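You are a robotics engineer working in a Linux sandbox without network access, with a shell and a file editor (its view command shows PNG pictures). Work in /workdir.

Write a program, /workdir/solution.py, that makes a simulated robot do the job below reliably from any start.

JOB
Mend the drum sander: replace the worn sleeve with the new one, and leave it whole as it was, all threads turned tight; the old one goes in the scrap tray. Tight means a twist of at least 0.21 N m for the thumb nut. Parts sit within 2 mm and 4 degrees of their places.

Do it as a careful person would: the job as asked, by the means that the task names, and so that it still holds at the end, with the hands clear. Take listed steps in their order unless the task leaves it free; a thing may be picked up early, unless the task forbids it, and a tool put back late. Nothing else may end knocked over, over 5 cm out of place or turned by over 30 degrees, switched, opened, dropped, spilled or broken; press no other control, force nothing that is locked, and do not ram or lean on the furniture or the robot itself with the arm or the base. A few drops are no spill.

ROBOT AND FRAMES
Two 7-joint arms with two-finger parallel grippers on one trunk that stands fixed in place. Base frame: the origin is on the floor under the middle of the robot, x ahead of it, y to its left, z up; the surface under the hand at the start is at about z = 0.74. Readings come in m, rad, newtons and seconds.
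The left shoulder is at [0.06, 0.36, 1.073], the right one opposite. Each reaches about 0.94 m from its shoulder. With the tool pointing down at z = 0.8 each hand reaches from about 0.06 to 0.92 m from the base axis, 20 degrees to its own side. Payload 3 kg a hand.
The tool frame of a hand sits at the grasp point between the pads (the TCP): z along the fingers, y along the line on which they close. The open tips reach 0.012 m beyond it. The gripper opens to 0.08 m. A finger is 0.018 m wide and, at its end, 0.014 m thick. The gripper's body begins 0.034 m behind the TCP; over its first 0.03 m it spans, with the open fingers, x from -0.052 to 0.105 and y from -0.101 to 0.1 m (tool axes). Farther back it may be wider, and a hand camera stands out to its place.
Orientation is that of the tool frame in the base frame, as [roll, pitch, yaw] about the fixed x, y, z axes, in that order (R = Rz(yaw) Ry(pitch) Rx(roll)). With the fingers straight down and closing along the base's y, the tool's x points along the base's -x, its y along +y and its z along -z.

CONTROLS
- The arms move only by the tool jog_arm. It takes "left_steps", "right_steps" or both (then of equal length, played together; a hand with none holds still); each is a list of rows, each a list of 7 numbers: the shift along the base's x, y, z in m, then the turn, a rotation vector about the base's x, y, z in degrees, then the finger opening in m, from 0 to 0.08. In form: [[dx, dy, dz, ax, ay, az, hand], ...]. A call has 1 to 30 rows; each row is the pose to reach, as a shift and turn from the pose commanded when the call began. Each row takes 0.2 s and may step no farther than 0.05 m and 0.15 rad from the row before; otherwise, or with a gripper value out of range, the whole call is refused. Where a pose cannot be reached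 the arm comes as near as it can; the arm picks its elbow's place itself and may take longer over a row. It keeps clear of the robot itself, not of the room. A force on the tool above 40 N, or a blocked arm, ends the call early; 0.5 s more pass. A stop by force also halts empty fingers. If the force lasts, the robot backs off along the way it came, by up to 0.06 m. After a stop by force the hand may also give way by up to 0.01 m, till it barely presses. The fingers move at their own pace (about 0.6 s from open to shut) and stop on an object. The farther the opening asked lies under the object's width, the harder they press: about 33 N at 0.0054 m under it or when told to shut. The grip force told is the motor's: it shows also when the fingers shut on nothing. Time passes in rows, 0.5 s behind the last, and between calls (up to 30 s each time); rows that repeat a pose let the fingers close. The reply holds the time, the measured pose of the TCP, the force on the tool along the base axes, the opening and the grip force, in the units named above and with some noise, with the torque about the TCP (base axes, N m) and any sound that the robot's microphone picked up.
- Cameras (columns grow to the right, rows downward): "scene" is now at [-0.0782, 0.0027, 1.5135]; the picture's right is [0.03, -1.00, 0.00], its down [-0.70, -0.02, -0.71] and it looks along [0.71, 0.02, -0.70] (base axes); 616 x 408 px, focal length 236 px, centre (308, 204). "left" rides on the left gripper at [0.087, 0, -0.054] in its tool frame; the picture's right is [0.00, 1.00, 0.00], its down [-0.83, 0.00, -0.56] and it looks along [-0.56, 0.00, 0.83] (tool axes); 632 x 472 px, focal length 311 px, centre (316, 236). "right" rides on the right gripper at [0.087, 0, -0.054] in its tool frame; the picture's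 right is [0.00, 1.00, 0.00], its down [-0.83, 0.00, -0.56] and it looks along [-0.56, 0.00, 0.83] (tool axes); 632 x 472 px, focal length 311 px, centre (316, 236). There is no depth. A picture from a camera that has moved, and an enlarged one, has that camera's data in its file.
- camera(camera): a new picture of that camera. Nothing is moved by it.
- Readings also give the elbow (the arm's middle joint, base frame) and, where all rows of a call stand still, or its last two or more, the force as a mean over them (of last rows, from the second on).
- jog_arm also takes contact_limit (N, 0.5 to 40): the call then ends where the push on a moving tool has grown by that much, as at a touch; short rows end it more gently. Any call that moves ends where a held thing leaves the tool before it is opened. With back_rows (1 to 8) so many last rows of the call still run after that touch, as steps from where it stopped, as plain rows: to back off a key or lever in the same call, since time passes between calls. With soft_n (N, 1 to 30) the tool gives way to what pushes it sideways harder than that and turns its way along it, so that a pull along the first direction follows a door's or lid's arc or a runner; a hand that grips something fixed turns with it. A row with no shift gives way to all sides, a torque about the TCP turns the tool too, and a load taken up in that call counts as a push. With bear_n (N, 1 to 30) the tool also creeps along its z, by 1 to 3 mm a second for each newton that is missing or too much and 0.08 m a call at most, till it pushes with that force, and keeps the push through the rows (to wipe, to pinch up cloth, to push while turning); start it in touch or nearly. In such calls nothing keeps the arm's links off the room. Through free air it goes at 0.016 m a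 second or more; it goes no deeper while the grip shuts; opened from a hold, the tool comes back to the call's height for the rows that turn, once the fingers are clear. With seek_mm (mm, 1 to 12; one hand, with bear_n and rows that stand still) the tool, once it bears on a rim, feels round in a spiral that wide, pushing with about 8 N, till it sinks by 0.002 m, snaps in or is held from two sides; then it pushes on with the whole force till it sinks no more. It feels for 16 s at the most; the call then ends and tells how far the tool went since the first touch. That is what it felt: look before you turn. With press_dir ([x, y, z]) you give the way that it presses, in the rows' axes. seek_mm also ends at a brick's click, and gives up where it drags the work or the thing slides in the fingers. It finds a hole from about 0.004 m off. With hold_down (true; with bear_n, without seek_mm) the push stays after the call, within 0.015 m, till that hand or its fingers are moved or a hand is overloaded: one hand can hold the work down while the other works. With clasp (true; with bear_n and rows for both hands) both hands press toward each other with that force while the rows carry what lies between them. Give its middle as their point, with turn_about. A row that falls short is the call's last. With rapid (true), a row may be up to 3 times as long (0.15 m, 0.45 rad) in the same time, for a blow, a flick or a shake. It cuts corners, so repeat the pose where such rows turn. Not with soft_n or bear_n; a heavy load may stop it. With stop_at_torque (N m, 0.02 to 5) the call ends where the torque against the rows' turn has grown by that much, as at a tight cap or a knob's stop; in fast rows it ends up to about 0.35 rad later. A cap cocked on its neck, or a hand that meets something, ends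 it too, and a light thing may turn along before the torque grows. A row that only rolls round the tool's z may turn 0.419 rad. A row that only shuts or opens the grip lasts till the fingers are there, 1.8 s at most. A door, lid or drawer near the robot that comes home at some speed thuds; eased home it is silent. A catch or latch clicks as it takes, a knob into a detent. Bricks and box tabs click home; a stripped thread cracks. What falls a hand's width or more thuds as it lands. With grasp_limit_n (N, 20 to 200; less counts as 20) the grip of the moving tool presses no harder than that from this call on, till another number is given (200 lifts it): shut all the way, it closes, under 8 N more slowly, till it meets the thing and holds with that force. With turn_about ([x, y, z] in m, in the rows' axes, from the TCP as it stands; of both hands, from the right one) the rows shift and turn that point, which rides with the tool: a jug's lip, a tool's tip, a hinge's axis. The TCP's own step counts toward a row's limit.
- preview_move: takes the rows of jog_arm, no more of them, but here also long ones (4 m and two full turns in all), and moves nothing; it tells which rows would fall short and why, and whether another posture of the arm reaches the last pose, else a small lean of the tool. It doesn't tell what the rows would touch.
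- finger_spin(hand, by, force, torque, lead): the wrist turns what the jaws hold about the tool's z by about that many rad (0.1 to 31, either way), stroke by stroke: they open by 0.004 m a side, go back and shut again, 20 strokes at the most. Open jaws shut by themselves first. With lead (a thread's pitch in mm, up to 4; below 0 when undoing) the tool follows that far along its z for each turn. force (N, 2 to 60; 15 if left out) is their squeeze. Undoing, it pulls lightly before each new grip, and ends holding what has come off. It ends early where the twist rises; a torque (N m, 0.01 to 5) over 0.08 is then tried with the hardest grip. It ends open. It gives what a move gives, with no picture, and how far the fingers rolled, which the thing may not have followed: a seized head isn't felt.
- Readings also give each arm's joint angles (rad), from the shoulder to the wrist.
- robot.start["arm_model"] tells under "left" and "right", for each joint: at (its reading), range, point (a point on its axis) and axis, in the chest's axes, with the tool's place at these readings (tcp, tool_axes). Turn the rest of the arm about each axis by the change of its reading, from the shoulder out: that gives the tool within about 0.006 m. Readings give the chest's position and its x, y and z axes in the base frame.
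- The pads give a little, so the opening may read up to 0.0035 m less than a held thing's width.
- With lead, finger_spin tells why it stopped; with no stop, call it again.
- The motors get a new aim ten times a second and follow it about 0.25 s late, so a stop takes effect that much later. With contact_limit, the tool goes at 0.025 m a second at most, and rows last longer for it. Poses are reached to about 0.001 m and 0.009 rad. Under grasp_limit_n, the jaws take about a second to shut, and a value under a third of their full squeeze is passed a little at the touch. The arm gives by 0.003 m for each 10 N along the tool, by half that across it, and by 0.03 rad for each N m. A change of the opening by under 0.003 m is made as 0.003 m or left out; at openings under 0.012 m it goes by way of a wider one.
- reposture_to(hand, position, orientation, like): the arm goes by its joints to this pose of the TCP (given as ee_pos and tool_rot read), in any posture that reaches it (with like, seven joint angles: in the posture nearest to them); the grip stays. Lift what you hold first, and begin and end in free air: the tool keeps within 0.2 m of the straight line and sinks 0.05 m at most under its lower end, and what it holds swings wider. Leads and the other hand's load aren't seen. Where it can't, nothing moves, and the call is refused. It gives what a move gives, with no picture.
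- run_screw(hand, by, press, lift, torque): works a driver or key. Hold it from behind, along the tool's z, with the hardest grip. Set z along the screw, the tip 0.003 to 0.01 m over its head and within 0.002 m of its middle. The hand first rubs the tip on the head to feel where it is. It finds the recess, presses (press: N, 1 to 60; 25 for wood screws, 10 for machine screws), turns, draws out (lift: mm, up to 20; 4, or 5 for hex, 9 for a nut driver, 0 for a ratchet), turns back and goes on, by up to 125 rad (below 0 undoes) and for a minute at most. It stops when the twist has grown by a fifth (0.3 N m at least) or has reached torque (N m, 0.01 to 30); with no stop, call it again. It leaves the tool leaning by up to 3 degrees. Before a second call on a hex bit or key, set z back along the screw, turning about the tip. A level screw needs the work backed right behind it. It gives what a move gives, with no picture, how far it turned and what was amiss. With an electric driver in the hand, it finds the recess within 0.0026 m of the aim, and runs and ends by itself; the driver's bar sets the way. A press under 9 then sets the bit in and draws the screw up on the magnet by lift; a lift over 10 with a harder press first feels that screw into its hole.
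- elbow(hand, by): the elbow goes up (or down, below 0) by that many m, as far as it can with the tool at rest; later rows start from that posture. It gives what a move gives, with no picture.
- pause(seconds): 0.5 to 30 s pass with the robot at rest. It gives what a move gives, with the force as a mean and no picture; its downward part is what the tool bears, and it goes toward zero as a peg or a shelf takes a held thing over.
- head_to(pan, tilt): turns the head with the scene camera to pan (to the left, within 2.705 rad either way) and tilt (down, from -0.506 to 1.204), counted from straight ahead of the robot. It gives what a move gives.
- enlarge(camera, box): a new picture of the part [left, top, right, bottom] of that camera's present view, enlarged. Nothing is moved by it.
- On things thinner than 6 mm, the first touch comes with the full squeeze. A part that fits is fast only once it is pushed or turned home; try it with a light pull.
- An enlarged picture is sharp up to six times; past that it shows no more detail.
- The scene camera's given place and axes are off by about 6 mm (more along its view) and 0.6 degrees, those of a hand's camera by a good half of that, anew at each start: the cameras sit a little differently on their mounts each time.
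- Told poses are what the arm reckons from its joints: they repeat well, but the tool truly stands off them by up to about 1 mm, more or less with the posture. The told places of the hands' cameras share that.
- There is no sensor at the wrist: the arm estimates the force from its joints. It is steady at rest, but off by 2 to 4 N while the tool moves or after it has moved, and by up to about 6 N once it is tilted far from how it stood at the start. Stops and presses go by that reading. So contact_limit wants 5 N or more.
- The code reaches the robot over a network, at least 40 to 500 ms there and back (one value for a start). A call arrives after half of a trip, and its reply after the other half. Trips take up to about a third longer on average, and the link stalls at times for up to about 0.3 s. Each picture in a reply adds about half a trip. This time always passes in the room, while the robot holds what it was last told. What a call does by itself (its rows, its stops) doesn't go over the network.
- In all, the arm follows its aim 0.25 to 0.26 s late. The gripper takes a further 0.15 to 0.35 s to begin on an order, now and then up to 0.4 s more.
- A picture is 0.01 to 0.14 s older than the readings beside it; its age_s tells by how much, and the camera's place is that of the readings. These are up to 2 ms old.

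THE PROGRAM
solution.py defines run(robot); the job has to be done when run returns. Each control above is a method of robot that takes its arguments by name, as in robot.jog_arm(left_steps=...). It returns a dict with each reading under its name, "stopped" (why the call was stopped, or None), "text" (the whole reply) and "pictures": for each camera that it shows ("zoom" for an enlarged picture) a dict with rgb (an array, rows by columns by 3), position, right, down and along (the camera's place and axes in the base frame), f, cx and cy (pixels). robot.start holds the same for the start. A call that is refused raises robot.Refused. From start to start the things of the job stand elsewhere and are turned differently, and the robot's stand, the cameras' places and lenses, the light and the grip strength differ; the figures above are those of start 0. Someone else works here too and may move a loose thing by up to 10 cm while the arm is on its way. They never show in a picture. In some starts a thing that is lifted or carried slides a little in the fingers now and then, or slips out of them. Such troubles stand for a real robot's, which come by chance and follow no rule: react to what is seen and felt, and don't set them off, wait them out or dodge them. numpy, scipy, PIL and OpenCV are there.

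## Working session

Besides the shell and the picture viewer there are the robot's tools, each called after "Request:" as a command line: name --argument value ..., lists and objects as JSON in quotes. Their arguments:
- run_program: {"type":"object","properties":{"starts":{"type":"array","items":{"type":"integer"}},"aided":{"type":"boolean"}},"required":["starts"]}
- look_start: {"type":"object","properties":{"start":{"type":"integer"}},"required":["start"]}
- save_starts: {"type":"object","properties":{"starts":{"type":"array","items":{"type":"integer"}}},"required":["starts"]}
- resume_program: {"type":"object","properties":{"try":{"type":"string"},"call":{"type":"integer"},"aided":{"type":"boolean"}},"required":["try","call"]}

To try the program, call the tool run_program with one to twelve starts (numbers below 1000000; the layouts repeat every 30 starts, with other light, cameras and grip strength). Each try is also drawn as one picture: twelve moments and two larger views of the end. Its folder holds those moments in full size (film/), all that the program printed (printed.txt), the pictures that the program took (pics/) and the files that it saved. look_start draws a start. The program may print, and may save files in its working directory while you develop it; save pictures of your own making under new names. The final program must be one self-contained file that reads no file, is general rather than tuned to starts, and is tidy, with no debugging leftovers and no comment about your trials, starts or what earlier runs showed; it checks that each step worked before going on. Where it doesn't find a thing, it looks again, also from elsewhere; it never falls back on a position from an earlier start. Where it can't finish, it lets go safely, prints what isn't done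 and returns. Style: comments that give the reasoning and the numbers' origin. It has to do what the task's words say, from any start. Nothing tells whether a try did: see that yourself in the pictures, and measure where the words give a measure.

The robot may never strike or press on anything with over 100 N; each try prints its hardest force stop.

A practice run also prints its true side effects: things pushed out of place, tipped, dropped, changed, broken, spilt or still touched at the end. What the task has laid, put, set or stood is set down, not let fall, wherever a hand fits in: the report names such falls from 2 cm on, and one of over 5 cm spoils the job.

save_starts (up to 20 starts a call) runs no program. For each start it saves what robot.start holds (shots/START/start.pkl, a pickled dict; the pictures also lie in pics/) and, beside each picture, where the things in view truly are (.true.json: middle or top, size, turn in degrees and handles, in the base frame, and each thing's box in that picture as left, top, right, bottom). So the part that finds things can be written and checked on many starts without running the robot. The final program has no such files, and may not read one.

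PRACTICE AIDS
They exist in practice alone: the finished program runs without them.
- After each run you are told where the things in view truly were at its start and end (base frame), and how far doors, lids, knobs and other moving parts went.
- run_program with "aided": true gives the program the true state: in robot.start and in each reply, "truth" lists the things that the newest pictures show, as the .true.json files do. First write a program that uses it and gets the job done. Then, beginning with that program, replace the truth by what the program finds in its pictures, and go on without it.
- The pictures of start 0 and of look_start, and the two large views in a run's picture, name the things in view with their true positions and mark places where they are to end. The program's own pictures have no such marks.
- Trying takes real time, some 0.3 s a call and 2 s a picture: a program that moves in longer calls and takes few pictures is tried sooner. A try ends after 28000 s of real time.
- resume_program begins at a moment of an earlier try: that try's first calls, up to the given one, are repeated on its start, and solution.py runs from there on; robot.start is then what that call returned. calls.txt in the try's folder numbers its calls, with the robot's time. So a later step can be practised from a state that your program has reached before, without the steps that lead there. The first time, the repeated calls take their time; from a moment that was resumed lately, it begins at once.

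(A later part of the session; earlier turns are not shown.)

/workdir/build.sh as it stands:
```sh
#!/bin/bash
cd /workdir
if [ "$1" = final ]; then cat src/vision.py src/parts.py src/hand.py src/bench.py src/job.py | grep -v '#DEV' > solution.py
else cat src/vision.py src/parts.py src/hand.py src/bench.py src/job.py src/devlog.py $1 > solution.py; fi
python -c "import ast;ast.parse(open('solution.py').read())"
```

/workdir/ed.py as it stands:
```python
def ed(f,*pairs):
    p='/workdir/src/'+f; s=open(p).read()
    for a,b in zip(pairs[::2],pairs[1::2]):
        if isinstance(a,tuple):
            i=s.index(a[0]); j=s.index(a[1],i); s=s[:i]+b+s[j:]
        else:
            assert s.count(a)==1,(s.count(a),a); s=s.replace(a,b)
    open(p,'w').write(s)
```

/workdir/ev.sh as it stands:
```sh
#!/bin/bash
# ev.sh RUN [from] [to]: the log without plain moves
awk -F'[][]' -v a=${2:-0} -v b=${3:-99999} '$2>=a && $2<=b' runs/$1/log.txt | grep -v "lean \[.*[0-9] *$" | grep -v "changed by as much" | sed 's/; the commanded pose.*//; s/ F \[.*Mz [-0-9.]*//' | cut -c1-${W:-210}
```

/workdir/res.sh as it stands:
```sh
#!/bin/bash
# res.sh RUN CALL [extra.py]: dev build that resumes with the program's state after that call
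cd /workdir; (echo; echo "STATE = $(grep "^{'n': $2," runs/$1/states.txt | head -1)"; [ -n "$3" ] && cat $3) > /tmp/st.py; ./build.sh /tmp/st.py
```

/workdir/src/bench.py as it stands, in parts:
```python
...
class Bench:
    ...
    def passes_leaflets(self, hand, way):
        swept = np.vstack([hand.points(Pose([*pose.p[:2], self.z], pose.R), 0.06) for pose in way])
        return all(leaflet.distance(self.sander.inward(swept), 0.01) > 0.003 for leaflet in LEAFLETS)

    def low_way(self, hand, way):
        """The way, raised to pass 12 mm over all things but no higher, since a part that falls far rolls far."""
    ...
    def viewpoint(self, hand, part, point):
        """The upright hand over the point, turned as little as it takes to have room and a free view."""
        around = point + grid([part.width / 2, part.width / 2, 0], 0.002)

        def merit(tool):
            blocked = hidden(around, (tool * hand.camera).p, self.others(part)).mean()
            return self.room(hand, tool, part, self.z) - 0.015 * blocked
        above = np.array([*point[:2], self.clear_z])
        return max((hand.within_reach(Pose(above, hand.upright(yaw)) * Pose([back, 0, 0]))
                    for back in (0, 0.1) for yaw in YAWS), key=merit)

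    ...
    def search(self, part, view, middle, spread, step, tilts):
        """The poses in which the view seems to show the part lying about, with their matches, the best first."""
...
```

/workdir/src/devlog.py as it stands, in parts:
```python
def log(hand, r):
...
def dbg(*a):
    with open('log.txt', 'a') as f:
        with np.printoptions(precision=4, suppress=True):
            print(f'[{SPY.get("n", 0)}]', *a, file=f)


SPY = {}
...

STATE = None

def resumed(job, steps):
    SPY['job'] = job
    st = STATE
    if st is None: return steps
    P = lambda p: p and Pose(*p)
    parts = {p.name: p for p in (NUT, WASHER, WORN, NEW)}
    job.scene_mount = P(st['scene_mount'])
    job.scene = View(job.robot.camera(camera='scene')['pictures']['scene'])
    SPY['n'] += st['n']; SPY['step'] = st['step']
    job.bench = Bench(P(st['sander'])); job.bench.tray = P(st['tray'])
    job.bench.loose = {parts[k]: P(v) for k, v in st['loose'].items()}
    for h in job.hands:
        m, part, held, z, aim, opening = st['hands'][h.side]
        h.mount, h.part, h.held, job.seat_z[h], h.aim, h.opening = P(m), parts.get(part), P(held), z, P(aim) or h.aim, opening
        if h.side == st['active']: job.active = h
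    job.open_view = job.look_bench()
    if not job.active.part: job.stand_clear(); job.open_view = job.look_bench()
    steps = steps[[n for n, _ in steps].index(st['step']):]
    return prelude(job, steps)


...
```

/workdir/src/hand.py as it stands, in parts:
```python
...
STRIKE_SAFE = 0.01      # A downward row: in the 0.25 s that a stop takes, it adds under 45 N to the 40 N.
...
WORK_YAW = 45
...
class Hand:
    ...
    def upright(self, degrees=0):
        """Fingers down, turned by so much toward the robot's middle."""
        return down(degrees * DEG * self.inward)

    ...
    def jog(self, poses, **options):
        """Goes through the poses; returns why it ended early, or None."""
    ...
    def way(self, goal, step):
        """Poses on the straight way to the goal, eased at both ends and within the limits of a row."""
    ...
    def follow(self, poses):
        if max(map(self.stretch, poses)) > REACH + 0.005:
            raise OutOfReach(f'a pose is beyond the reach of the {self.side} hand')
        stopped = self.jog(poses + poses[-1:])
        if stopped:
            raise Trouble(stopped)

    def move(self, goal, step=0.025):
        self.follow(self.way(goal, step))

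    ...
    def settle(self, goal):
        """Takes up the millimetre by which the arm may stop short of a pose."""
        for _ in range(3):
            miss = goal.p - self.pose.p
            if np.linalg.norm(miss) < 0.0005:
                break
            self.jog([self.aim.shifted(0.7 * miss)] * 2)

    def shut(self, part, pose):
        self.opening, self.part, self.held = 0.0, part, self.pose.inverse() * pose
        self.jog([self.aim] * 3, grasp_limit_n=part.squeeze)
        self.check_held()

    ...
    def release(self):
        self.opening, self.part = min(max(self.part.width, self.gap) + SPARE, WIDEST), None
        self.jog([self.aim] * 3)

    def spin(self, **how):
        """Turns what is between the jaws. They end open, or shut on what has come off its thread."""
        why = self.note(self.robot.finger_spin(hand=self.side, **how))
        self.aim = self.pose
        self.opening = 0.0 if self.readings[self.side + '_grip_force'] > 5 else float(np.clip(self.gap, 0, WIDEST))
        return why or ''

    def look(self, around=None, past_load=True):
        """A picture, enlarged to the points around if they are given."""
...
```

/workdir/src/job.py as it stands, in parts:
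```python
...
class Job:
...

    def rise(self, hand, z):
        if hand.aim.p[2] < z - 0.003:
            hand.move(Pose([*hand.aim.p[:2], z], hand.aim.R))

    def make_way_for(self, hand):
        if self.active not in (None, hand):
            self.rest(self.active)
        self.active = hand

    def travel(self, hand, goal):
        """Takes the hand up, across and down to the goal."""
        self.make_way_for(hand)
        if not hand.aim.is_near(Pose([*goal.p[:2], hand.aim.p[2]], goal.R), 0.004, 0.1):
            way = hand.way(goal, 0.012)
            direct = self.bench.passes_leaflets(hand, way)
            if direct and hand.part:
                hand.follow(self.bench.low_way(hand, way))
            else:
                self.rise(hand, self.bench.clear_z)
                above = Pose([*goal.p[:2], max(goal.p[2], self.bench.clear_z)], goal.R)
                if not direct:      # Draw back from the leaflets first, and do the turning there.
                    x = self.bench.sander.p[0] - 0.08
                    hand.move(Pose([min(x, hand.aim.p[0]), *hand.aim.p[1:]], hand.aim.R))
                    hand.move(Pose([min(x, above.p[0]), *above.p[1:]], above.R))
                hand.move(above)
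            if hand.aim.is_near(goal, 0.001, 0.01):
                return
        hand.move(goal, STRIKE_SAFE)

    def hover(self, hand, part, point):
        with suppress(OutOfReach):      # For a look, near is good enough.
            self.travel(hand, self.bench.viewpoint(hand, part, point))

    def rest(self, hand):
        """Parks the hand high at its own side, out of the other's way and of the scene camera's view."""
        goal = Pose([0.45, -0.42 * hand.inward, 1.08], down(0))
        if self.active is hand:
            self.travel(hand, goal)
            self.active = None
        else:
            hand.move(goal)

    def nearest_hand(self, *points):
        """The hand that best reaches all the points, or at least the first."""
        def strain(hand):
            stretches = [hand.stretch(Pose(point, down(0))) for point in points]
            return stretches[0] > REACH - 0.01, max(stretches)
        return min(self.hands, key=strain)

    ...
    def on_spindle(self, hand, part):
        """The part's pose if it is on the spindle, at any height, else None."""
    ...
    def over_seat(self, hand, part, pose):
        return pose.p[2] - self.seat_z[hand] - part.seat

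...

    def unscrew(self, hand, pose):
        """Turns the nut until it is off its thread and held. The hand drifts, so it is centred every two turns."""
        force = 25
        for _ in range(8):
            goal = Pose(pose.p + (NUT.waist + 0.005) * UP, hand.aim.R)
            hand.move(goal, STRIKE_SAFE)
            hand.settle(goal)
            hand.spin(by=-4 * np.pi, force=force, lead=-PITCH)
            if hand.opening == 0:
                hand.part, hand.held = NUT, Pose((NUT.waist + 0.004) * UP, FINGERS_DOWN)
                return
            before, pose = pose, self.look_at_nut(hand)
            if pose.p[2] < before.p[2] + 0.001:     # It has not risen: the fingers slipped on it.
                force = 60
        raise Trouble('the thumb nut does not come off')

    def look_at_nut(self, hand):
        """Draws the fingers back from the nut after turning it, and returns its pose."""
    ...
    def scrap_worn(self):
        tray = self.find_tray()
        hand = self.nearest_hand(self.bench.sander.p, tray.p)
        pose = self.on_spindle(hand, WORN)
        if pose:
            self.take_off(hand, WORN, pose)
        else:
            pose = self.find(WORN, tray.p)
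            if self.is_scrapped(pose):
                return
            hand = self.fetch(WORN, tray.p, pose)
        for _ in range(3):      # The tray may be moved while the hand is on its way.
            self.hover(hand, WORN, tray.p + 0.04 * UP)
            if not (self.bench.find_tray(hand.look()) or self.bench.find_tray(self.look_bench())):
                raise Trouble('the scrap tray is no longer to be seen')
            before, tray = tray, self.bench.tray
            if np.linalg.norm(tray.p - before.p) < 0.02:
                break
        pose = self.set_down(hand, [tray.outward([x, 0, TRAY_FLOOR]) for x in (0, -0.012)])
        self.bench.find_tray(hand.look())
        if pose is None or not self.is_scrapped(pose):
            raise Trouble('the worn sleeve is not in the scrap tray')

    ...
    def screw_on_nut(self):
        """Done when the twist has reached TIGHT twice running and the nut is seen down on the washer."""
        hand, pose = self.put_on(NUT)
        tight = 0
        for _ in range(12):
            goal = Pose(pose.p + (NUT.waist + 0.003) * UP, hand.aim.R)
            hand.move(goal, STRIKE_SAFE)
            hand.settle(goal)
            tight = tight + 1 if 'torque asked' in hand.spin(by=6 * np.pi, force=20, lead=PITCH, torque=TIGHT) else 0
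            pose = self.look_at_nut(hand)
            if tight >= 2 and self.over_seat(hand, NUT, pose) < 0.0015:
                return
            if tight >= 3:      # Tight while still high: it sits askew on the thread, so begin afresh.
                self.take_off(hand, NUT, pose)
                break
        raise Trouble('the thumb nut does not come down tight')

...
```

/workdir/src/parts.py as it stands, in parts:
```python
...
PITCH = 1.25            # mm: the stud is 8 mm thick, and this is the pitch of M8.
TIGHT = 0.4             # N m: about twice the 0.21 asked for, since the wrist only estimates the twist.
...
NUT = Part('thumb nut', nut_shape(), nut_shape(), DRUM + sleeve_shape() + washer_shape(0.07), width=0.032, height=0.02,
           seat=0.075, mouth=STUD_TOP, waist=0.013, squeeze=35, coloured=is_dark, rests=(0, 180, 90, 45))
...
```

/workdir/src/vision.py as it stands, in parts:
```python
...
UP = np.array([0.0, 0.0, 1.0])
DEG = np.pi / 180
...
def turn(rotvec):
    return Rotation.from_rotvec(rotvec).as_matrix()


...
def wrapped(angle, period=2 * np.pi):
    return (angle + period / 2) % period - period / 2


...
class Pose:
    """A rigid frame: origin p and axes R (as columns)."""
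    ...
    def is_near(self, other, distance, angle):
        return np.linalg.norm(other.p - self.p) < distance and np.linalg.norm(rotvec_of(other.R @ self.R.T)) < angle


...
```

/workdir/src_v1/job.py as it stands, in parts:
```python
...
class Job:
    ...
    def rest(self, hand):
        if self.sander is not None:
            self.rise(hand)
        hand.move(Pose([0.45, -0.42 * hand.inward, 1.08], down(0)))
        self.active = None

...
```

```bash
cd /workdir && W=190 ./ev.sh 030_start17 145 262 | grep -E "see_load|TROUBLE|inserted|search|stopped" | sed 's/), (.*truth/ truth/' | cut -c1-170
```

```text
[149] see_load new sleeve [-0.0007  0.0003  0.0599] [ 0.3442 -0.3291] 0.51 truth [0.623, -0.312, 0.777] tilt 0 err [-1.2 -0.8 16.3]
[150] see_load new sleeve [-0.0006  0.0002  0.0766] [-0.4145 -0.065 ] 0.95 truth [0.623, -0.312, 0.777] tilt 0 err [-0.9 -0.5 -0.4]
[154] see_load new sleeve [-0.0009  0.0002  0.0764] [-0.3509  0.0826] 0.96 truth [0.665, -0.229, 0.8] tilt 1 err [-0.3 -0.7 -0.1]
[160] search new sleeve [([0.665, -0.231, 0.775], 0, 0.99 truth [0.665, -0.23, 0.775] tilt 0 err [ 0.  -0.5  0.5]
[163] TROUBLE the new sleeve is no longer where it was
[166] search new sleeve [([0.695, -0.275, 0.763], 89, 0.37 truth [0.697, -0.288, 0.775] tilt 0 err [ -1.8  12.7 -12.1]
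[167] search new sleeve [([0.697, -0.29, 0.775], 0, 0.96 truth [0.697, -0.288, 0.775] tilt 0 err [-0.2 -2.3  0. ]
[169] search new sleeve [([0.697, -0.289, 0.775], 0, 0.98 truth [0.697, -0.288, 0.775] tilt 0 err [ 0.1 -0.9  0.4]
[180] see_load new sleeve [-0.0009 -0.0003  0.0541] [-0.0247  0.1172] 0.95 truth [0.698, -0.288, 0.799] tilt 0 err [-0.3 -1.   0.4]
[186] see_load new sleeve [-0.0004 -0.      0.051 ] [ 0.1349 -0.0219] 0.54 truth [0.7, -0.055, 0.932] tilt 0 err [-0.1 -0.9 22.3]
[187] see_load new sleeve [-0.0002  0.      0.0733] [-0.1146 -0.038 ] 0.95 truth [0.7, -0.055, 0.932] tilt 0 err [-0.2 -0.8  0. ]
[187] TROUBLE the new sleeve has slid in the fingers
[194] see_load new sleeve [-0.0003  0.0003  0.0739] [-0.1824 -0.1127] 0.94 truth [0.665, -0.235, 0.799] tilt 0 err [-0.2 -0.4  0.1]
[200] search new sleeve [([0.664, -0.236, 0.776], 0, 0.98 truth [0.664, -0.235, 0.775] tilt 0 err [ 0.  -0.6  0.5]
[202] search new sleeve [([0.664, -0.236, 0.776], 0, 0.99 truth [0.664, -0.235, 0.775] tilt 0 err [-0.2 -0.6  0.5]
[212] see_load new sleeve [-0.0003  0.0003  0.0539] [ 0.1116 -0.2226] 0.95 truth [0.665, -0.235, 0.8] tilt 0 err [-0.3 -0.4  0.1]
[216] see_load new sleeve [-0.0048  0.0013  0.0519] [-0.2245 -0.1684] 0.38 truth [0.699, -0.058, 0.927] tilt 5 err [ 3.7  7.2 26.5]
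[217] see_load new sleeve [ 0.0075 -0.0022  0.0791] [-14.9189  -0.1803] 0.57 truth [0.699, -0.058, 0.927] tilt 5 err [ 3.8  2.3 -1.9]
[217] TROUBLE the new sleeve has slid in the fingers
[225] see_load new sleeve [ 0.0033 -0.0011  0.053 ] [ 0.4303 -0.0824] 0.38 truth [0.698, -0.242, 0.777] tilt 5 err [-1.2 -0.3 25.5]
[226] see_load new sleeve [ 0.0112 -0.0003  0.0771] [-8.2527 -0.1466] 0.5 truth [0.698, -0.242, 0.777] tilt 5 err [-3.8 -0.3  1. ]
[233] search new sleeve [([0.694, -0.244, 0.775], 0, 0.99 truth [0.694, -0.243, 0.775] tilt 0 err [ 0.1 -1.   0.4]
[235] search new sleeve [([0.694, -0.244, 0.775], 0, 0.98 truth [0.694, -0.243, 0.775] tilt 0 err [-0.1 -1.1  0.4]
[246] see_load new sleeve [ 0.0002 -0.0002  0.053 ] [0.1475 0.2723] 0.96 truth [0.694, -0.243, 0.8] tilt 0 err [ 0.1 -0.8  0.1]
[250] see_load new sleeve [ 0.0006 -0.0005  0.053 ] [0.1708 0.183 ] 0.95 truth [0.699, -0.055, 0.952] tilt 0 err [-0.6 -0.9 -0.3]
[256] inserted new sleeve [ 0.0006 -0.0004 -0.0041]
```

```bash
cd /workdir && awk -F'[][]' '$2>=223 && $2<=249' runs/030_start15/log.txt | grep -E "spin|settle" | cut -c1-330; for r in runs/030_start*; do grep "on_spindle thumb" $r/log.txt | tail -1 | cut -c1-60; done
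```

```text
[223] on_spindle thumb nut [-0.0004  0.0003  0.0071] [-0.0056 -0.0163] 0.94
[225] 640 r spin<screw_on_nut<attempt [0.6496, -0.0055, 0.8918] lean [-0.8  0.6] yaw -95 F [0.7, 0.2, 0.6] Mz -0.09 gap 0.0483 0.0 ['fingers rolled: 18.151', 'strokes: 7']
[228] on_spindle thumb nut [-0.0001  0.0002  0.0037] [-0.0124 -0.0001] 0.93
[230] 715 r spin<screw_on_nut<attempt [0.6496, -0.0055, 0.887] lean [ 0.6 -0.8] yaw -95 F [-0.5, 0.3, 1.1] Mz -0.07 gap 0.0479 0.1 ['fingers rolled: 18.151', 'strokes: 7']
[233] on_spindle thumb nut [-0.0004  0.0001  0.0003] [-0.0029  0.0028] 0.93
[235] 794 r spin<screw_on_nut<attempt [0.6485, -0.0054, 0.8875] lean [-0.2 -0.3] yaw -93 F [1.4, -0.2, -0.1] Mz 0.08 gap 0.0473 0.0 ['fingers rolled: 15.027', 'strokes: 8']
[238] on_spindle thumb nut [-0.0017  0.0006 -0.0005] [-0.0067 -0.0043] 0.93
[240] 874 r spin<screw_on_nut<attempt [0.6477, -0.004, 0.8861] lean [-0.1  0. ] yaw 80 F [1.2, 0.6, 0.7] Mz -0.09 gap 0.0465 0.0 ['fingers rolled: 8.744', 'strokes: 8', 'stopped: the twist at the wrist rose to the torque asked for']
[243] on_spindle thumb nut [-0.0025  0.0005 -0.0006] [0.0044 0.0043] 0.92
[245] 880 r settle<screw_on_nut<attempt [0.6475, -0.0049, 0.8862] lean [ 0.1 -0. ] yaw 45 F [0.4, -0.5, 0.1] Mz 0.02 gap 0.0465 0.0 
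[246] 893 r spin<screw_on_nut<attempt [0.6474, -0.0048, 0.8861] lean [-0. -0.] yaw 35 F [0.2, 1.4, -0.3] Mz 0.07 gap 0.0469 0.1 ['fingers rolled: 0.035', 'strokes: 2', 'stopped: the twist at the wrist rose to the torque asked for']
[249] on_spindle thumb nut [-0.0022  0.0004 -0.0005] [0.0026 0.0048] 0.92
[250] on_spindle thumb nut [-0.0005 -0.0001 -0.0005] [-0.004
[245] on_spindle thumb nut [-0.0003  0.0001 -0.0002] [ 0.007
[253] on_spindle thumb nut [-0.0009 -0.0001 -0.0004] [ 0.001
[249] on_spindle thumb nut [-0.0022  0.0004 -0.0005] [0.0026
[253] on_spindle thumb nut [-0.0004  0.     -0.0004] [0.0132
[343] on_spindle thumb nut [-0.0003 -0.0003 -0.0001] [0.0078
[258] on_spindle thumb nut [-0.0012 -0.     -0.0003] [-0.007
[257] on_spindle thumb nut [-0.0006 -0.0008  0.    ] [-0.004
[252] on_spindle thumb nut [-0.0017 -0.0006 -0.0002] [0.0247
[264] on_spindle thumb nut [-0.0002 -0.0001 -0.0003] [ 0.009
[267] on_spindle thumb nut [-0.0003  0.0002 -0.0005] [0.0034
[250] on_spindle thumb nut [-0.0004 -0.0004 -0.0002] [-0.004
```

```bash
cd /workdir && cat > spins.py <<'E'
import sys,re,glob
for pat in sys.argv[1:]:
  for f in sorted(glob.glob(f'runs/{pat}*/log.txt')):
    on=False; s=[]; t0=0; g=0
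    for l in open(f):
        if 'STEP screw' in l: on=True
        m=re.match(r'\[\d+\] (\d+) [lr] ',l)
        if m: dt=int(m[1])-t0; t0=int(m[1])
        if not on: continue
        m=re.search(r"Mz (\S+).*rolled: ([-\d.]+)', 'strokes: (\d+)'(.*)",l)
        if m: s.append(f"{float(m[2]):.1f}/{m[3]}/{dt}s{'T' if 'torque asked' in m[4] else '?' if 'stopped' in m[4] else ''}")
        m=re.search(r'on_spindle thumb nut \[([^\]]*)\]',l)
        if m: s.append(f"[{1000*float(m[1].split()[2]):.1f}]")
    print(f.split('/')[1][3:].replace('_start',''),*s)
E
python spins.py 029 030
```

```text
1 [7.9] 18.2/7/67s [3.9] 18.2/7/67s [0.2] 2.0/3/20sT [-0.0] 0.0/2/13sT [0.0]
10 [7.5] 17.8/7/66s [3.8] 18.0/7/66s [0.4] 3.3/4/27sT [-0.2] 0.4/2/13sT [-0.2]
11 [7.5] 18.2/7/67s [3.6] 18.2/7/67s [0.2] 3.1/4/28sT [-0.2] 2.5/4/28sT [-0.4]
3 [7.4] 18.2/7/69s [3.7] 18.2/7/68s [0.0] 2.0/3/19sT [-0.4] 0.2/2/14sT [-0.3]
6 [7.3] 18.2/7/67s [3.7] 18.2/7/68s [0.3] 2.0/3/19sT [-0.3] 0.5/2/15sT [-0.3]
9 [7.6] 18.0/7/69s [3.8] 18.0/7/71s [0.5] 3.2/4/30sT [-0.3] 0.2/2/14sT [-0.3]
12 [7.1] 18.0/7/67s [3.8] 18.0/7/66s [0.2] 3.0/4/29sT [-0.2] 2.8/6/46sT [-0.5]
13 [7.5] 18.2/7/67s [3.7] 18.2/7/67s [0.2] 2.2/3/19sT [-0.1] 0.4/2/13sT [-0.2]
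14 [7.3] 18.2/7/67s [3.8] 18.2/7/67s [0.1] 2.5/5/35sT [-0.5] 4.0/6/46sT [-0.4]
15 [7.1] 18.2/7/67s [3.7] 18.2/7/67s [0.3] 15.0/8/70s [-0.5] 8.7/8/72sT [-0.6] 0.0/2/13sT [-0.5]
16 [7.3] 18.2/7/66s [3.7] 18.2/7/67s [0.0] 1.9/3/18sT [-0.5] 1.1/4/26sT [-0.4]
17 [7.6] 18.2/7/69s [4.2] 18.2/7/69s [0.4] 3.2/4/29sT [-0.2] 0.0/2/13sT [-0.1]
18 [7.5] 17.8/7/68s [3.9] 17.8/7/68s [0.4] 4.0/4/28sT [-0.1] 3.5/5/38sT [-0.3]
19 [7.6] 18.2/7/67s [4.5] 18.2/7/70s [0.6] 2.0/3/19sT [0.2] 0.0/2/13sT [0.0]
20 [7.5] 18.2/7/67s [4.1] 18.2/7/67s [0.3] 3.9/4/29sT [-0.1] 8.8/7/64sT [-0.2]
22 [7.3] 18.3/7/66s [3.8] 18.3/7/67s [0.0] 2.1/3/18sT [-0.3] 0.0/2/14sT [-0.3]
23 [7.3] 18.2/7/67s [3.5] 18.2/7/67s [0.0] 1.9/3/19sT [-0.4] 1.1/4/26sT [-0.5]
24 [7.2] 18.2/7/66s [3.8] 18.2/7/68s [0.2] 1.9/3/17sT [-0.3] 0.8/2/17sT [-0.2]
```

```bash
cd /workdir && cat > x_tq.py <<'E'
def prelude(job, steps):
    hand = job.nearest_hand(job.bench.sander.p)
    pose = job.on_spindle(hand, NUT)
    goal = Pose(pose.p + (NUT.waist + 0.003) * UP, hand.aim.R)
    hand.move(goal, STRIKE_SAFE); hand.settle(goal)
    def twist(tag, d, n):
        out = []
        for i in range(n):
            hand.jog([hand.aim * Pose(R=turn(d * DEG * UP))] * 3)
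            out.append(hand.readings[hand.side + '_moment'][2])
        dbg('TWIST', tag, out, hand.gap, hand.readings[hand.side + '_grip_force'])
    twist('air+', 2, 5); twist('air-', -2, 5)
    hand.shut(NUT, pose); twist('undo', -1, 14); twist('tighten', 2, 30); hand.release(); twist('air+', 2, 3)
    twist('air-', -2, 3); hand.shut(NUT, pose); twist('undo', -1, 14); hand.release()
    return []
E
sed -i 's/    if not job.active.part: job.stand_clear(); job.open_view = job.look_bench()/    if not job.active.part and CLEAR: job.stand_clear(); job.open_view = job.look_bench()/; s/^STATE = None/STATE = None; CLEAR = False/' src/devlog.py; sed -i '1i CLEAR = True' x_drop.py; ./res.sh 030_start15 249 x_tq.py
```

```text
(no output)
```

Request:
resume_program --try "runs/030_start15" --call 249 --aided true

```text
start 15: the program ran to its end; ended at 1004 s after 89 calls; force stops 0; side effects: none; picture: runs/031_start15/film.png
truly, at the start (base frame, m): new sleeve middle [0.48, -0.157, 0.775], turned -105.0 degrees; clamp washer middle [0.65, -0.005, 0.868], turned -90.0 degrees; thumb nut middle [0.65, -0.005, 0.881], turned -90.0 degrees; worn sleeve middle [0.65, -0.005, 0.831], turned -90.0 degrees; scrap tray top [0.62, 0.265, 0.744], turned -90.0 degrees; scrap tray middle [0.62, 0.265, 0.755], turned -90.0 degrees; drum sander middle [0.677, -0.005, 0.813], turned -90.0 degrees
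truly, at the end (base frame, m): new sleeve middle [0.647, -0.005, 0.831], turned -109.0 degrees; clamp washer middle [0.648, -0.004, 0.868], turned -64.0 degrees; thumb nut middle [0.648, -0.004, 0.881], turned 165.0 degrees; worn sleeve middle [0.62, 0.265, 0.779], turned -60.0 degrees; scrap tray top [0.62, 0.265, 0.744], turned -90.0 degrees; drum sander middle [0.675, -0.005, 0.813], turned -91.0 degrees; white mailer tuck flap middle [0.847, 0.025, 0.741], turned to -0.0 degrees (shut 90.0, open 0.0); scrap tray middle [0.62, 0.265, 0.755], turned -90.0 degrees; white mailer lid middle [0.928, 0.025, 0.741], turned to -0.0 degrees (shut 90.0, open 0.0); white mailer left lid wing middle [0.926, -0.077, 0.741], turned to 0.0 degrees (shut 90.0, open 0.0); white mailer right lid wing middle [0.926, 0.128, 0.741], turned to 0.0 degrees (shut 90.0, open 0.0); white mailer back wall middle [1.012, 0.025, 0.741], turned to -0.0 degrees (shut 90.0, open 0.0); white mailer left back ear middle [1.014, -0.089, 0.741], turned to 0.0 degrees (shut 90.0, open 0.0); white mailer right back ear middle [1.014, 0.14, 0.741], turned to 0.0 degrees (shut 90.0, open 0.0); sander leaflet middle [0.843, 0.379, 0.873], turned -88.0 degrees; mailer leaflet middle [0.833, -0.395, 0.873], turned 90.0 degrees
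truly, parts that move: white mailer tuck flap turns from 90 (shut) to 0 (open) degrees: -0 at the start, -0 to -0 on the way, -0 at the end; white mailer lid turns from 90 (shut) to 0 (open) degrees: -0 at the start, -0 to -0 on the way, -0 at the end; white mailer left lid wing turns from 90 (shut) to 0 (open) degrees: 0 at the start, 0 to 0 on the way, 0 at the end; white mailer right lid wing turns from 90 (shut) to 0 (open) degrees: 0 at the start, 0 to 0 on the way, 0 at the end; white mailer back wall turns from 90 (shut) to 0 (open) degrees: -0 at the start, -0 to -0 on the way, -0 at the end; white mailer left back ear turns from 90 (shut) to 0 (open) degrees: 0 at the start, 0 to 0 on the way, 0 at the end; white mailer right back ear turns from 90 (shut) to 0 (open) degrees: 0 at the start, 0 to 0 on the way, 0 at the end
Done: the new sleeve is on, the thumb nut is tight, and the worn sleeve is in the scrap tray.
```

```bash
cd /workdir && grep TWIST runs/031*/log.txt; for r in runs/029* runs/030*; do echo -n "$(basename $r | cut -c10-):"; grep "shut<" $r/log.txt | tail -1 | awk '{printf "%s  ", $NF}'; done
```

```text
[265] TWIST air+ [-0.01, -0.01, -0.06, -0.09, 0.06] 0.0469 0.0
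[270] TWIST air- [0.0, -0.04, 0.23, 0.17, 0.12] 0.0469 0.0
[285] TWIST undo [-0.14, -0.28, -0.34, -0.17, -0.28, -0.31, -0.2, -0.33, -0.16, -0.3, -0.18, -0.1, -0.12, -0.17] 0.0308 31.3
[315] TWIST tighten [0.11, 0.17, 0.11, -0.17, -0.28, -0.07, 0.41, 0.66, 0.32, 0.3, 0.18, 0.5, 0.55, 0.49, 0.2, 0.38, 0.39, 0.29, 0.28, 0.19, 0.16, 0.26, -0.07, 0.1, 0.04, 0.16, 0.18, -0.04, -0.18, 0.1] 0.029 30.1
[319] TWIST air+ [0.15, 0.05, 0.11] 0.0462 0.1
[322] TWIST air- [0.09, 0.15, 0.09] 0.0462 0.0
[337] TWIST undo [-0.41, -0.6, -0.31, -0.69, -0.24, -0.71, -0.71, -0.45, -0.62, -0.64, -0.36, -0.35, -0.59, -0.32] 0.0297 33.7
1:34.7  10:33.9  11:34.4  3:33.3  6:31.4  9:32.2  12:30.6  13:31.7  14:32.1  15:31.4  16:33.8  17:34.8  18:33.6  19:34.9  20:38.2  22:31.5  23:32.0  24:32.2  
```

```bash
cd /workdir && cat > x_tq.py <<'E'
def prelude(job, steps):
    hand = job.nearest_hand(job.bench.sander.p)
    pose = job.on_spindle(hand, NUT)
    goal = Pose(pose.p + (NUT.waist + 0.003) * UP, hand.aim.R)
    hand.move(goal, STRIKE_SAFE); hand.settle(goal)
    def twist(tag, d, n):
        out = []
        for i in range(n):
            hand.jog([hand.aim * Pose(R=turn(d * DEG * UP))] * 3)
            out.append(hand.readings[hand.side + '_moment'][2])
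        hand.look()
        dbg('TWIST', tag, out, hand.gap, {k: v for k, v in SPY[NUT.name].items() if k not in ('box', 'size', 'name')})
    twist('air-', -2, 3); twist('air+', 2, 4)
    hand.shut(NUT, pose)
    for i in range(3): twist('tighten', 2, 10)
    hand.release(); hand.shut(NUT, pose)
    for i in range(7): twist('undo', -3, 6)
    hand.release(); twist('air-', -3, 5)
    return []
E
./res.sh 030_start22 264 x_tq.py
```

```text
(no output)
```

Request:
resume_program --try "runs/030_start22" --call 264 --aided true

```text
start 22: the program ran to its end; ended at 1080 s after 109 calls; force stops 0; side effects: none; picture: runs/032_start22/film.png
truly, at the start (base frame, m): new sleeve middle [0.492, -0.2, 0.775], turned 95.0 degrees; clamp washer middle [0.65, -0.105, 0.868], turned -90.0 degrees; thumb nut middle [0.65, -0.105, 0.881], turned -90.0 degrees; worn sleeve middle [0.65, -0.105, 0.831], turned -90.0 degrees; scrap tray top [0.62, 0.165, 0.744], turned -90.0 degrees; scrap tray middle [0.62, 0.165, 0.755], turned -90.0 degrees; sander leaflet middle [0.824, 0.294, 0.873], turned -89.0 degrees; drum sander middle [0.677, -0.105, 0.813], turned -90.0 degrees
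truly, at the end (base frame, m): new sleeve middle [0.65, -0.105, 0.831], turned 103.0 degrees; clamp washer middle [0.649, -0.105, 0.868], turned -90.0 degrees; thumb nut middle [0.65, -0.105, 0.881], turned -93.0 degrees; worn sleeve middle [0.62, 0.166, 0.766], turned -90.0 degrees; scrap tray top [0.62, 0.165, 0.744], turned -90.0 degrees; drum sander middle [0.677, -0.105, 0.813], turned -90.0 degrees; white mailer tuck flap middle [0.847, -0.075, 0.741], turned to -0.0 degrees (shut 90.0, open 0.0); scrap tray middle [0.62, 0.165, 0.755], turned -90.0 degrees; white mailer lid middle [0.928, -0.075, 0.741], turned to -0.0 degrees (shut 90.0, open 0.0); white mailer left lid wing middle [0.926, -0.178, 0.741], turned to 0.0 degrees (shut 90.0, open 0.0); white mailer right lid wing middle [0.926, 0.028, 0.741], turned to 0.0 degrees (shut 90.0, open 0.0); white mailer back wall middle [1.012, -0.075, 0.741], turned to -0.0 degrees (shut 90.0, open 0.0); white mailer left back ear middle [1.014, -0.189, 0.741], turned to 0.0 degrees (shut 90.0, open 0.0); white mailer right back ear middle [1.014, 0.039, 0.741], turned to 0.0 degrees (shut 90.0, open 0.0); sander leaflet middle [0.824, 0.294, 0.873], turned -89.0 degrees; mailer leaflet middle [0.833, -0.495, 0.873], turned 90.0 degrees
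truly, parts that move: white mailer tuck flap turns from 90 (shut) to 0 (open) degrees: -0 at the start, -0 to -0 on the way, -0 at the end; white mailer lid turns from 90 (shut) to 0 (open) degrees: -0 at the start, -0 to -0 on the way, -0 at the end; white mailer left lid wing turns from 90 (shut) to 0 (open) degrees: 0 at the start, 0 to 0 on the way, 0 at the end; white mailer right lid wing turns from 90 (shut) to 0 (open) degrees: 0 at the start, 0 to 0 on the way, 0 at the end; white mailer back wall turns from 90 (shut) to 0 (open) degrees: -0 at the start, -0 to -0 on the way, -0 at the end; white mailer left back ear turns from 90 (shut) to 0 (open) degrees: 0 at the start, 0 to 0 on the way, 0 at the end; white mailer right back ear turns from 90 (shut) to 0 (open) degrees: 0 at the start, 0 to 0 on the way, 0 at the end
Done: the new sleeve is on, the thumb nut is tight, and the worn sleeve is in the scrap tray.
```

```bash
cd /workdir && grep TWIST runs/032*/log.txt | cut -c1-230
```

```text
[276] TWIST air- [-0.05, -0.05, -0.03] 0.0453 {'centre': [0.65, -0.105, 0.881], 'yaw': -163.0, 'tilt': 0, 'foot_top_z': [0.871, 0.891]}
[281] TWIST air+ [-0.02, -0.06, -0.08, -0.12] 0.0453 {'centre': [0.65, -0.105, 0.881], 'yaw': -163.0, 'tilt': 0, 'foot_top_z': [0.871, 0.891]}
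[293] TWIST tighten [0.0, 0.06, 0.15, 0.3, 0.12, 0.45, 0.29, 0.29, 0.39, 0.22] 0.0299 {'centre': [0.65, -0.105, 0.881], 'yaw': -174.0, 'tilt': 0, 'foot_top_z': [0.871, 0.891]}
[304] TWIST tighten [0.39, 0.43, 0.17, 0.48, 0.43, 0.17, 0.38, 0.21, 0.05, 0.01] 0.0313 {'centre': [0.65, -0.105, 0.881], 'yaw': -179.0, 'tilt': 0, 'foot_top_z': [0.871, 0.891]}
[315] TWIST tighten [0.26, 0.11, 0.16, -0.01, -0.08, -0.1, -0.25, -0.18, -0.15, -0.32] 0.0297 {'centre': [0.65, -0.105, 0.881], 'yaw': -179.0, 'tilt': 0, 'foot_top_z': [0.871, 0.891]}
[324] TWIST undo [-0.39, -0.42, -0.22, -0.42, -0.14, -0.39] 0.0311 {'centre': [0.65, -0.105, 0.881], 'yaw': -172.0, 'tilt': 0, 'foot_top_z': [0.871, 0.891]}
[331] TWIST undo [-0.24, -0.31, -0.18, -0.07, -0.29, -0.07] 0.0308 {'centre': [0.65, -0.105, 0.881], 'yaw': -169.0, 'tilt': 0, 'foot_top_z': [0.871, 0.891]}
[338] TWIST undo [-0.05, 0.11, 0.1, 0.12, -0.16, -0.47] 0.0292 {'centre': [0.65, -0.105, 0.881], 'yaw': -167.0, 'tilt': 0, 'foot_top_z': [0.871, 0.891]}
[345] TWIST undo [-0.47, -0.51, -0.29, -0.36, -0.36, -0.31] 0.0292 {'centre': [0.65, -0.105, 0.881], 'yaw': -149.0, 'tilt': 0, 'foot_top_z': [0.871, 0.891]}
[352] TWIST undo [-0.42, -0.39, -0.26, -0.17, -0.25, -0.24] 0.0292 {'centre': [0.65, -0.105, 0.881], 'yaw': -130.0, 'tilt': 0, 'foot_top_z': [0.871, 0.891]}
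[359] TWIST undo [-0.22, -0.19, -0.18, -0.17, -0.19, -0.23] 0.0292 {'centre': [0.65, -0.105, 0.881], 'yaw': -112.0, 'tilt': 0, 'foot_top_z': [0.871, 0.891]}
[366] TWIST undo [-0.21, -0.23, -0.24, -0.28, -0.12, -0.24] 0.0292 {'centre': [0.65, -0.105, 0.881], 'yaw': -94.0, 'tilt': 0, 'foot_top_z': [0.871, 0.891]}
[373] TWIST air- [-0.13, -0.13, -0.07, -0.12, -0.12] 0.0462 {'centre': [0.65, -0.105, 0.881], 'yaw': -93.0, 'tilt': 0, 'foot_top_z': [0.871, 0.891]}
```

```bash
cd /workdir && grep -l crack runs/0*/log.txt; python - <<'E'
from ed import ed
ed('job.py',
"    def unscrew(self, hand, pose):",'''    def turn_nut(self, hand, pose, by, **how):
        """Turns the nut with the pads on two of its flats; on its corners they would slip at about 0.4 N m."""
        work = hand.upright(WORK_YAW)
        x, y, _ = work[:, 1] @ pose.R
        goal = Pose(pose.p + (NUT.waist + 0.004) * UP, turn(-wrapped(np.arctan2(y, x), 36 * DEG) * UP) @ work)
        hand.move(goal, STRIKE_SAFE)
        hand.settle(goal)
        return hand.spin(by=float(by), lead=float(np.sign(by) * PITCH), **how)

    def unscrew(self, hand, pose):''',
("            goal = Pose(pose.p + (NUT.waist + 0.005)","            if hand.opening == 0:"),
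"            self.turn_nut(hand, pose, -4 * np.pi, force=force)\n",
("            goal = Pose(pose.p + (NUT.waist + 0.003) * UP, hand.aim.R)","            pose = self.look_at_nut(hand)\n            if tight"),
"""            turns = np.clip(1000 * self.over_seat(hand, NUT, pose) / PITCH, 0, 2.5) + 0.5
            tight += 'torque asked' in self.turn_nut(hand, pose, 2 * np.pi * turns, force=20, torque=TIGHT)
""",
"TIGHT twice running and","TIGHT twice and")
E
grep -n "def viewpoint" -A12 src/bench.py | head -3; W=200 ./ev.sh 030_start18 160 200 | grep -E "left the tool|search" | cut -c1-190;  W=200 ./ev.sh 030_start23 | grep -A3 -E "TROUBLE" | cut -c1-190 | sed 's/), (.*//'; grep -B1 TROUBLE runs/030_start2[23]/log.txt runs/030_start18/log.txt | grep -v TROUBLE | cut -c15-130
```

```text
runs/013_start21/log.txt
86:    def viewpoint(self, hand, part, point):
87-        """The upright hand over the point, turned as little as it takes to have room and a free view."""
88-        around = point + grid([part.width / 2, part.width / 2, 0], 0.002)
[170] 527 l follow<travel<find_spindle [0.6015, 0.1759, 0.817] lean [-0.2 -0. ] yaw -66 gap 0.0338 0.1 ['stopped in row 9 (left hand): the held thing left the tool
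[170] TROUBLE stopped in row 9 (left hand): the held thing left the tool
[175] search clamp washer [([0.593, 0.189, 0.743], 0, 0.86), ([0.598, 0.191, 0.743], 0, 0.16), ([0.588, 0.186, 0.743], 0, 0.14)] truth [0.593, 0.189, 0.742] tilt 0 err [-0.5  0.3  0.8]
[77] TROUBLE stopped in row 4 (right hand): the held thing left the tool
[84] on_spindle thumb nut [ 0.003  -0.005   0.0076] [0.0001 0.002 ] 0.21
[84] on_spindle thumb nut [ 0.0032 -0.0051  0.0078] [-0.7057  0.0742] 0.21
[87] overlook [ 0.6507 -0.0551  0.7964] [0.     0.     0.0035] 0.43
--
[184] TROUBLE stopped in row 9 (right hand): the held thing left the tool
[189] search clamp washer [([0.556, 0.087, 0.743], 0, 0.87
[193] pick_up clamp washer [ 0.0003  0.0001 -0.0001] 0.88 truth [0.557, 0.087, 0.742] tilt 0 err [-0.3  0.1  0.9]
[201] see_load clamp washer [-0.0023  0.0001  0.0134] [ 9.8813 -0.0724] 0.86 truth [0.557, 0.091, 0.768] tilt 0 err [-0.1  0.5  0.4]
22/log.txt-[123] 467 l follow<move<travel [0.5696, 0.164, 0.9669] lean [ 0.1 -0. ] yaw -15 F [-0.8, -0.3, -0.2] Mz -

22/log.txt-[184] 597 r follow<move<rise [0.6341, -0.405, 0.8529] lean [-0.1  0.1] yaw 17 F [0.9, 0.0, 0.0] Mz -0.01 

23/log.txt-[77] 330 r follow<move<travel [0.6476, -0.33, 0.9674] lean [ 0.2 -0.1] yaw 0 F [-1.6, 0.8, 0.0] Mz -0.07 

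23/log.txt-[184] 533 r follow<travel<find_spindle [0.5597, 0.0793, 0.8161] lean [ 0.5 -0.1] yaw 74 F [-0.3, 1.0, -1.

18/log.txt-[170] 527 l follow<travel<find_spindle [0.6015, 0.1759, 0.817] lean [-0.2 -0. ] yaw -66 F [-1.4, 1.2, -0.
```

```bash
cd /workdir && grep crack runs/013_start21/log.txt | cut -c1-250; python - <<'E'
from ed import ed
ed('job.py',
("    def travel(self, hand, goal):","    def rest(self, hand):"),
'''    def travel(self, hand, goal):
        """Takes the hand over all that is in its way, and down to the goal."""
        self.make_way_for(hand)
        if hand.aim.is_near(Pose([*goal.p[:2], hand.aim.p[2]], goal.R), 0.004, 0.1):
            return hand.move(goal, STRIKE_SAFE)
        stops = [goal]
        if not self.bench.passes_leaflets(hand, hand.way(goal, 0.012)):     # Draw back, and do the turning there.
            x = self.bench.sander.p[0] - 0.08
            stops = [Pose([min(x, end.p[0]), end.p[1], self.bench.z], end.R) for end in (hand.aim, goal)] + stops
        for stop in stops:
            if hand.part:
                hand.follow(self.bench.low_way(hand, hand.way(stop, 0.012)))
            else:
                self.rise(hand)
                hand.move(Pose([*stop.p[:2], max(stop.p[2], self.bench.clear_z)], stop.R))
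        if not hand.aim.is_near(goal, 0.001, 0.01):
            hand.move(goal, STRIKE_SAFE)

    def hover(self, hand, part, point):
        with suppress(OutOfReach):      # For a look, near is good enough.
            self.travel(hand, self.bench.viewpoint(hand, part, point))

''',
("    def rise(self, hand, z):","    def make_way_for"),
'''    def rise(self, hand):
        if hand.aim.p[2] < self.bench.clear_z - 0.003:
            hand.move(Pose([*hand.aim.p[:2], self.bench.clear_z], hand.aim.R))

''',
"self.rise(hand, self.bench.clear_z)\n\n    # The steps","self.rise(hand)\n\n    # The steps",
"tray.p + 0.04 * UP","tray.p + 0.03 * UP")
ed('bench.py',"above = np.array([*point[:2], self.clear_z])","above = np.array([*point[:2], point[2] + hand.held.p[2] + 0.03 if hand.part else self.clear_z])")
E
sed -i 's/            return hand.move(goal, STRIKE_SAFE)/            hand.move(goal, STRIKE_SAFE)\n            return/' src/job.py; ./build.sh
```

```text
[16] 510 l set_fingers<run<<module> [0.6484, -0.1447, 0.8008] lean [-0.3 -0. ] yaw 0 F [0.0, -0.3, 1.3] Mz 0.03 gap 0.0394 29.7 ['heard: crack', 'stopped in row 2 (left hand): the held thing left the tool; the commanded pose is now the measured one']
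```

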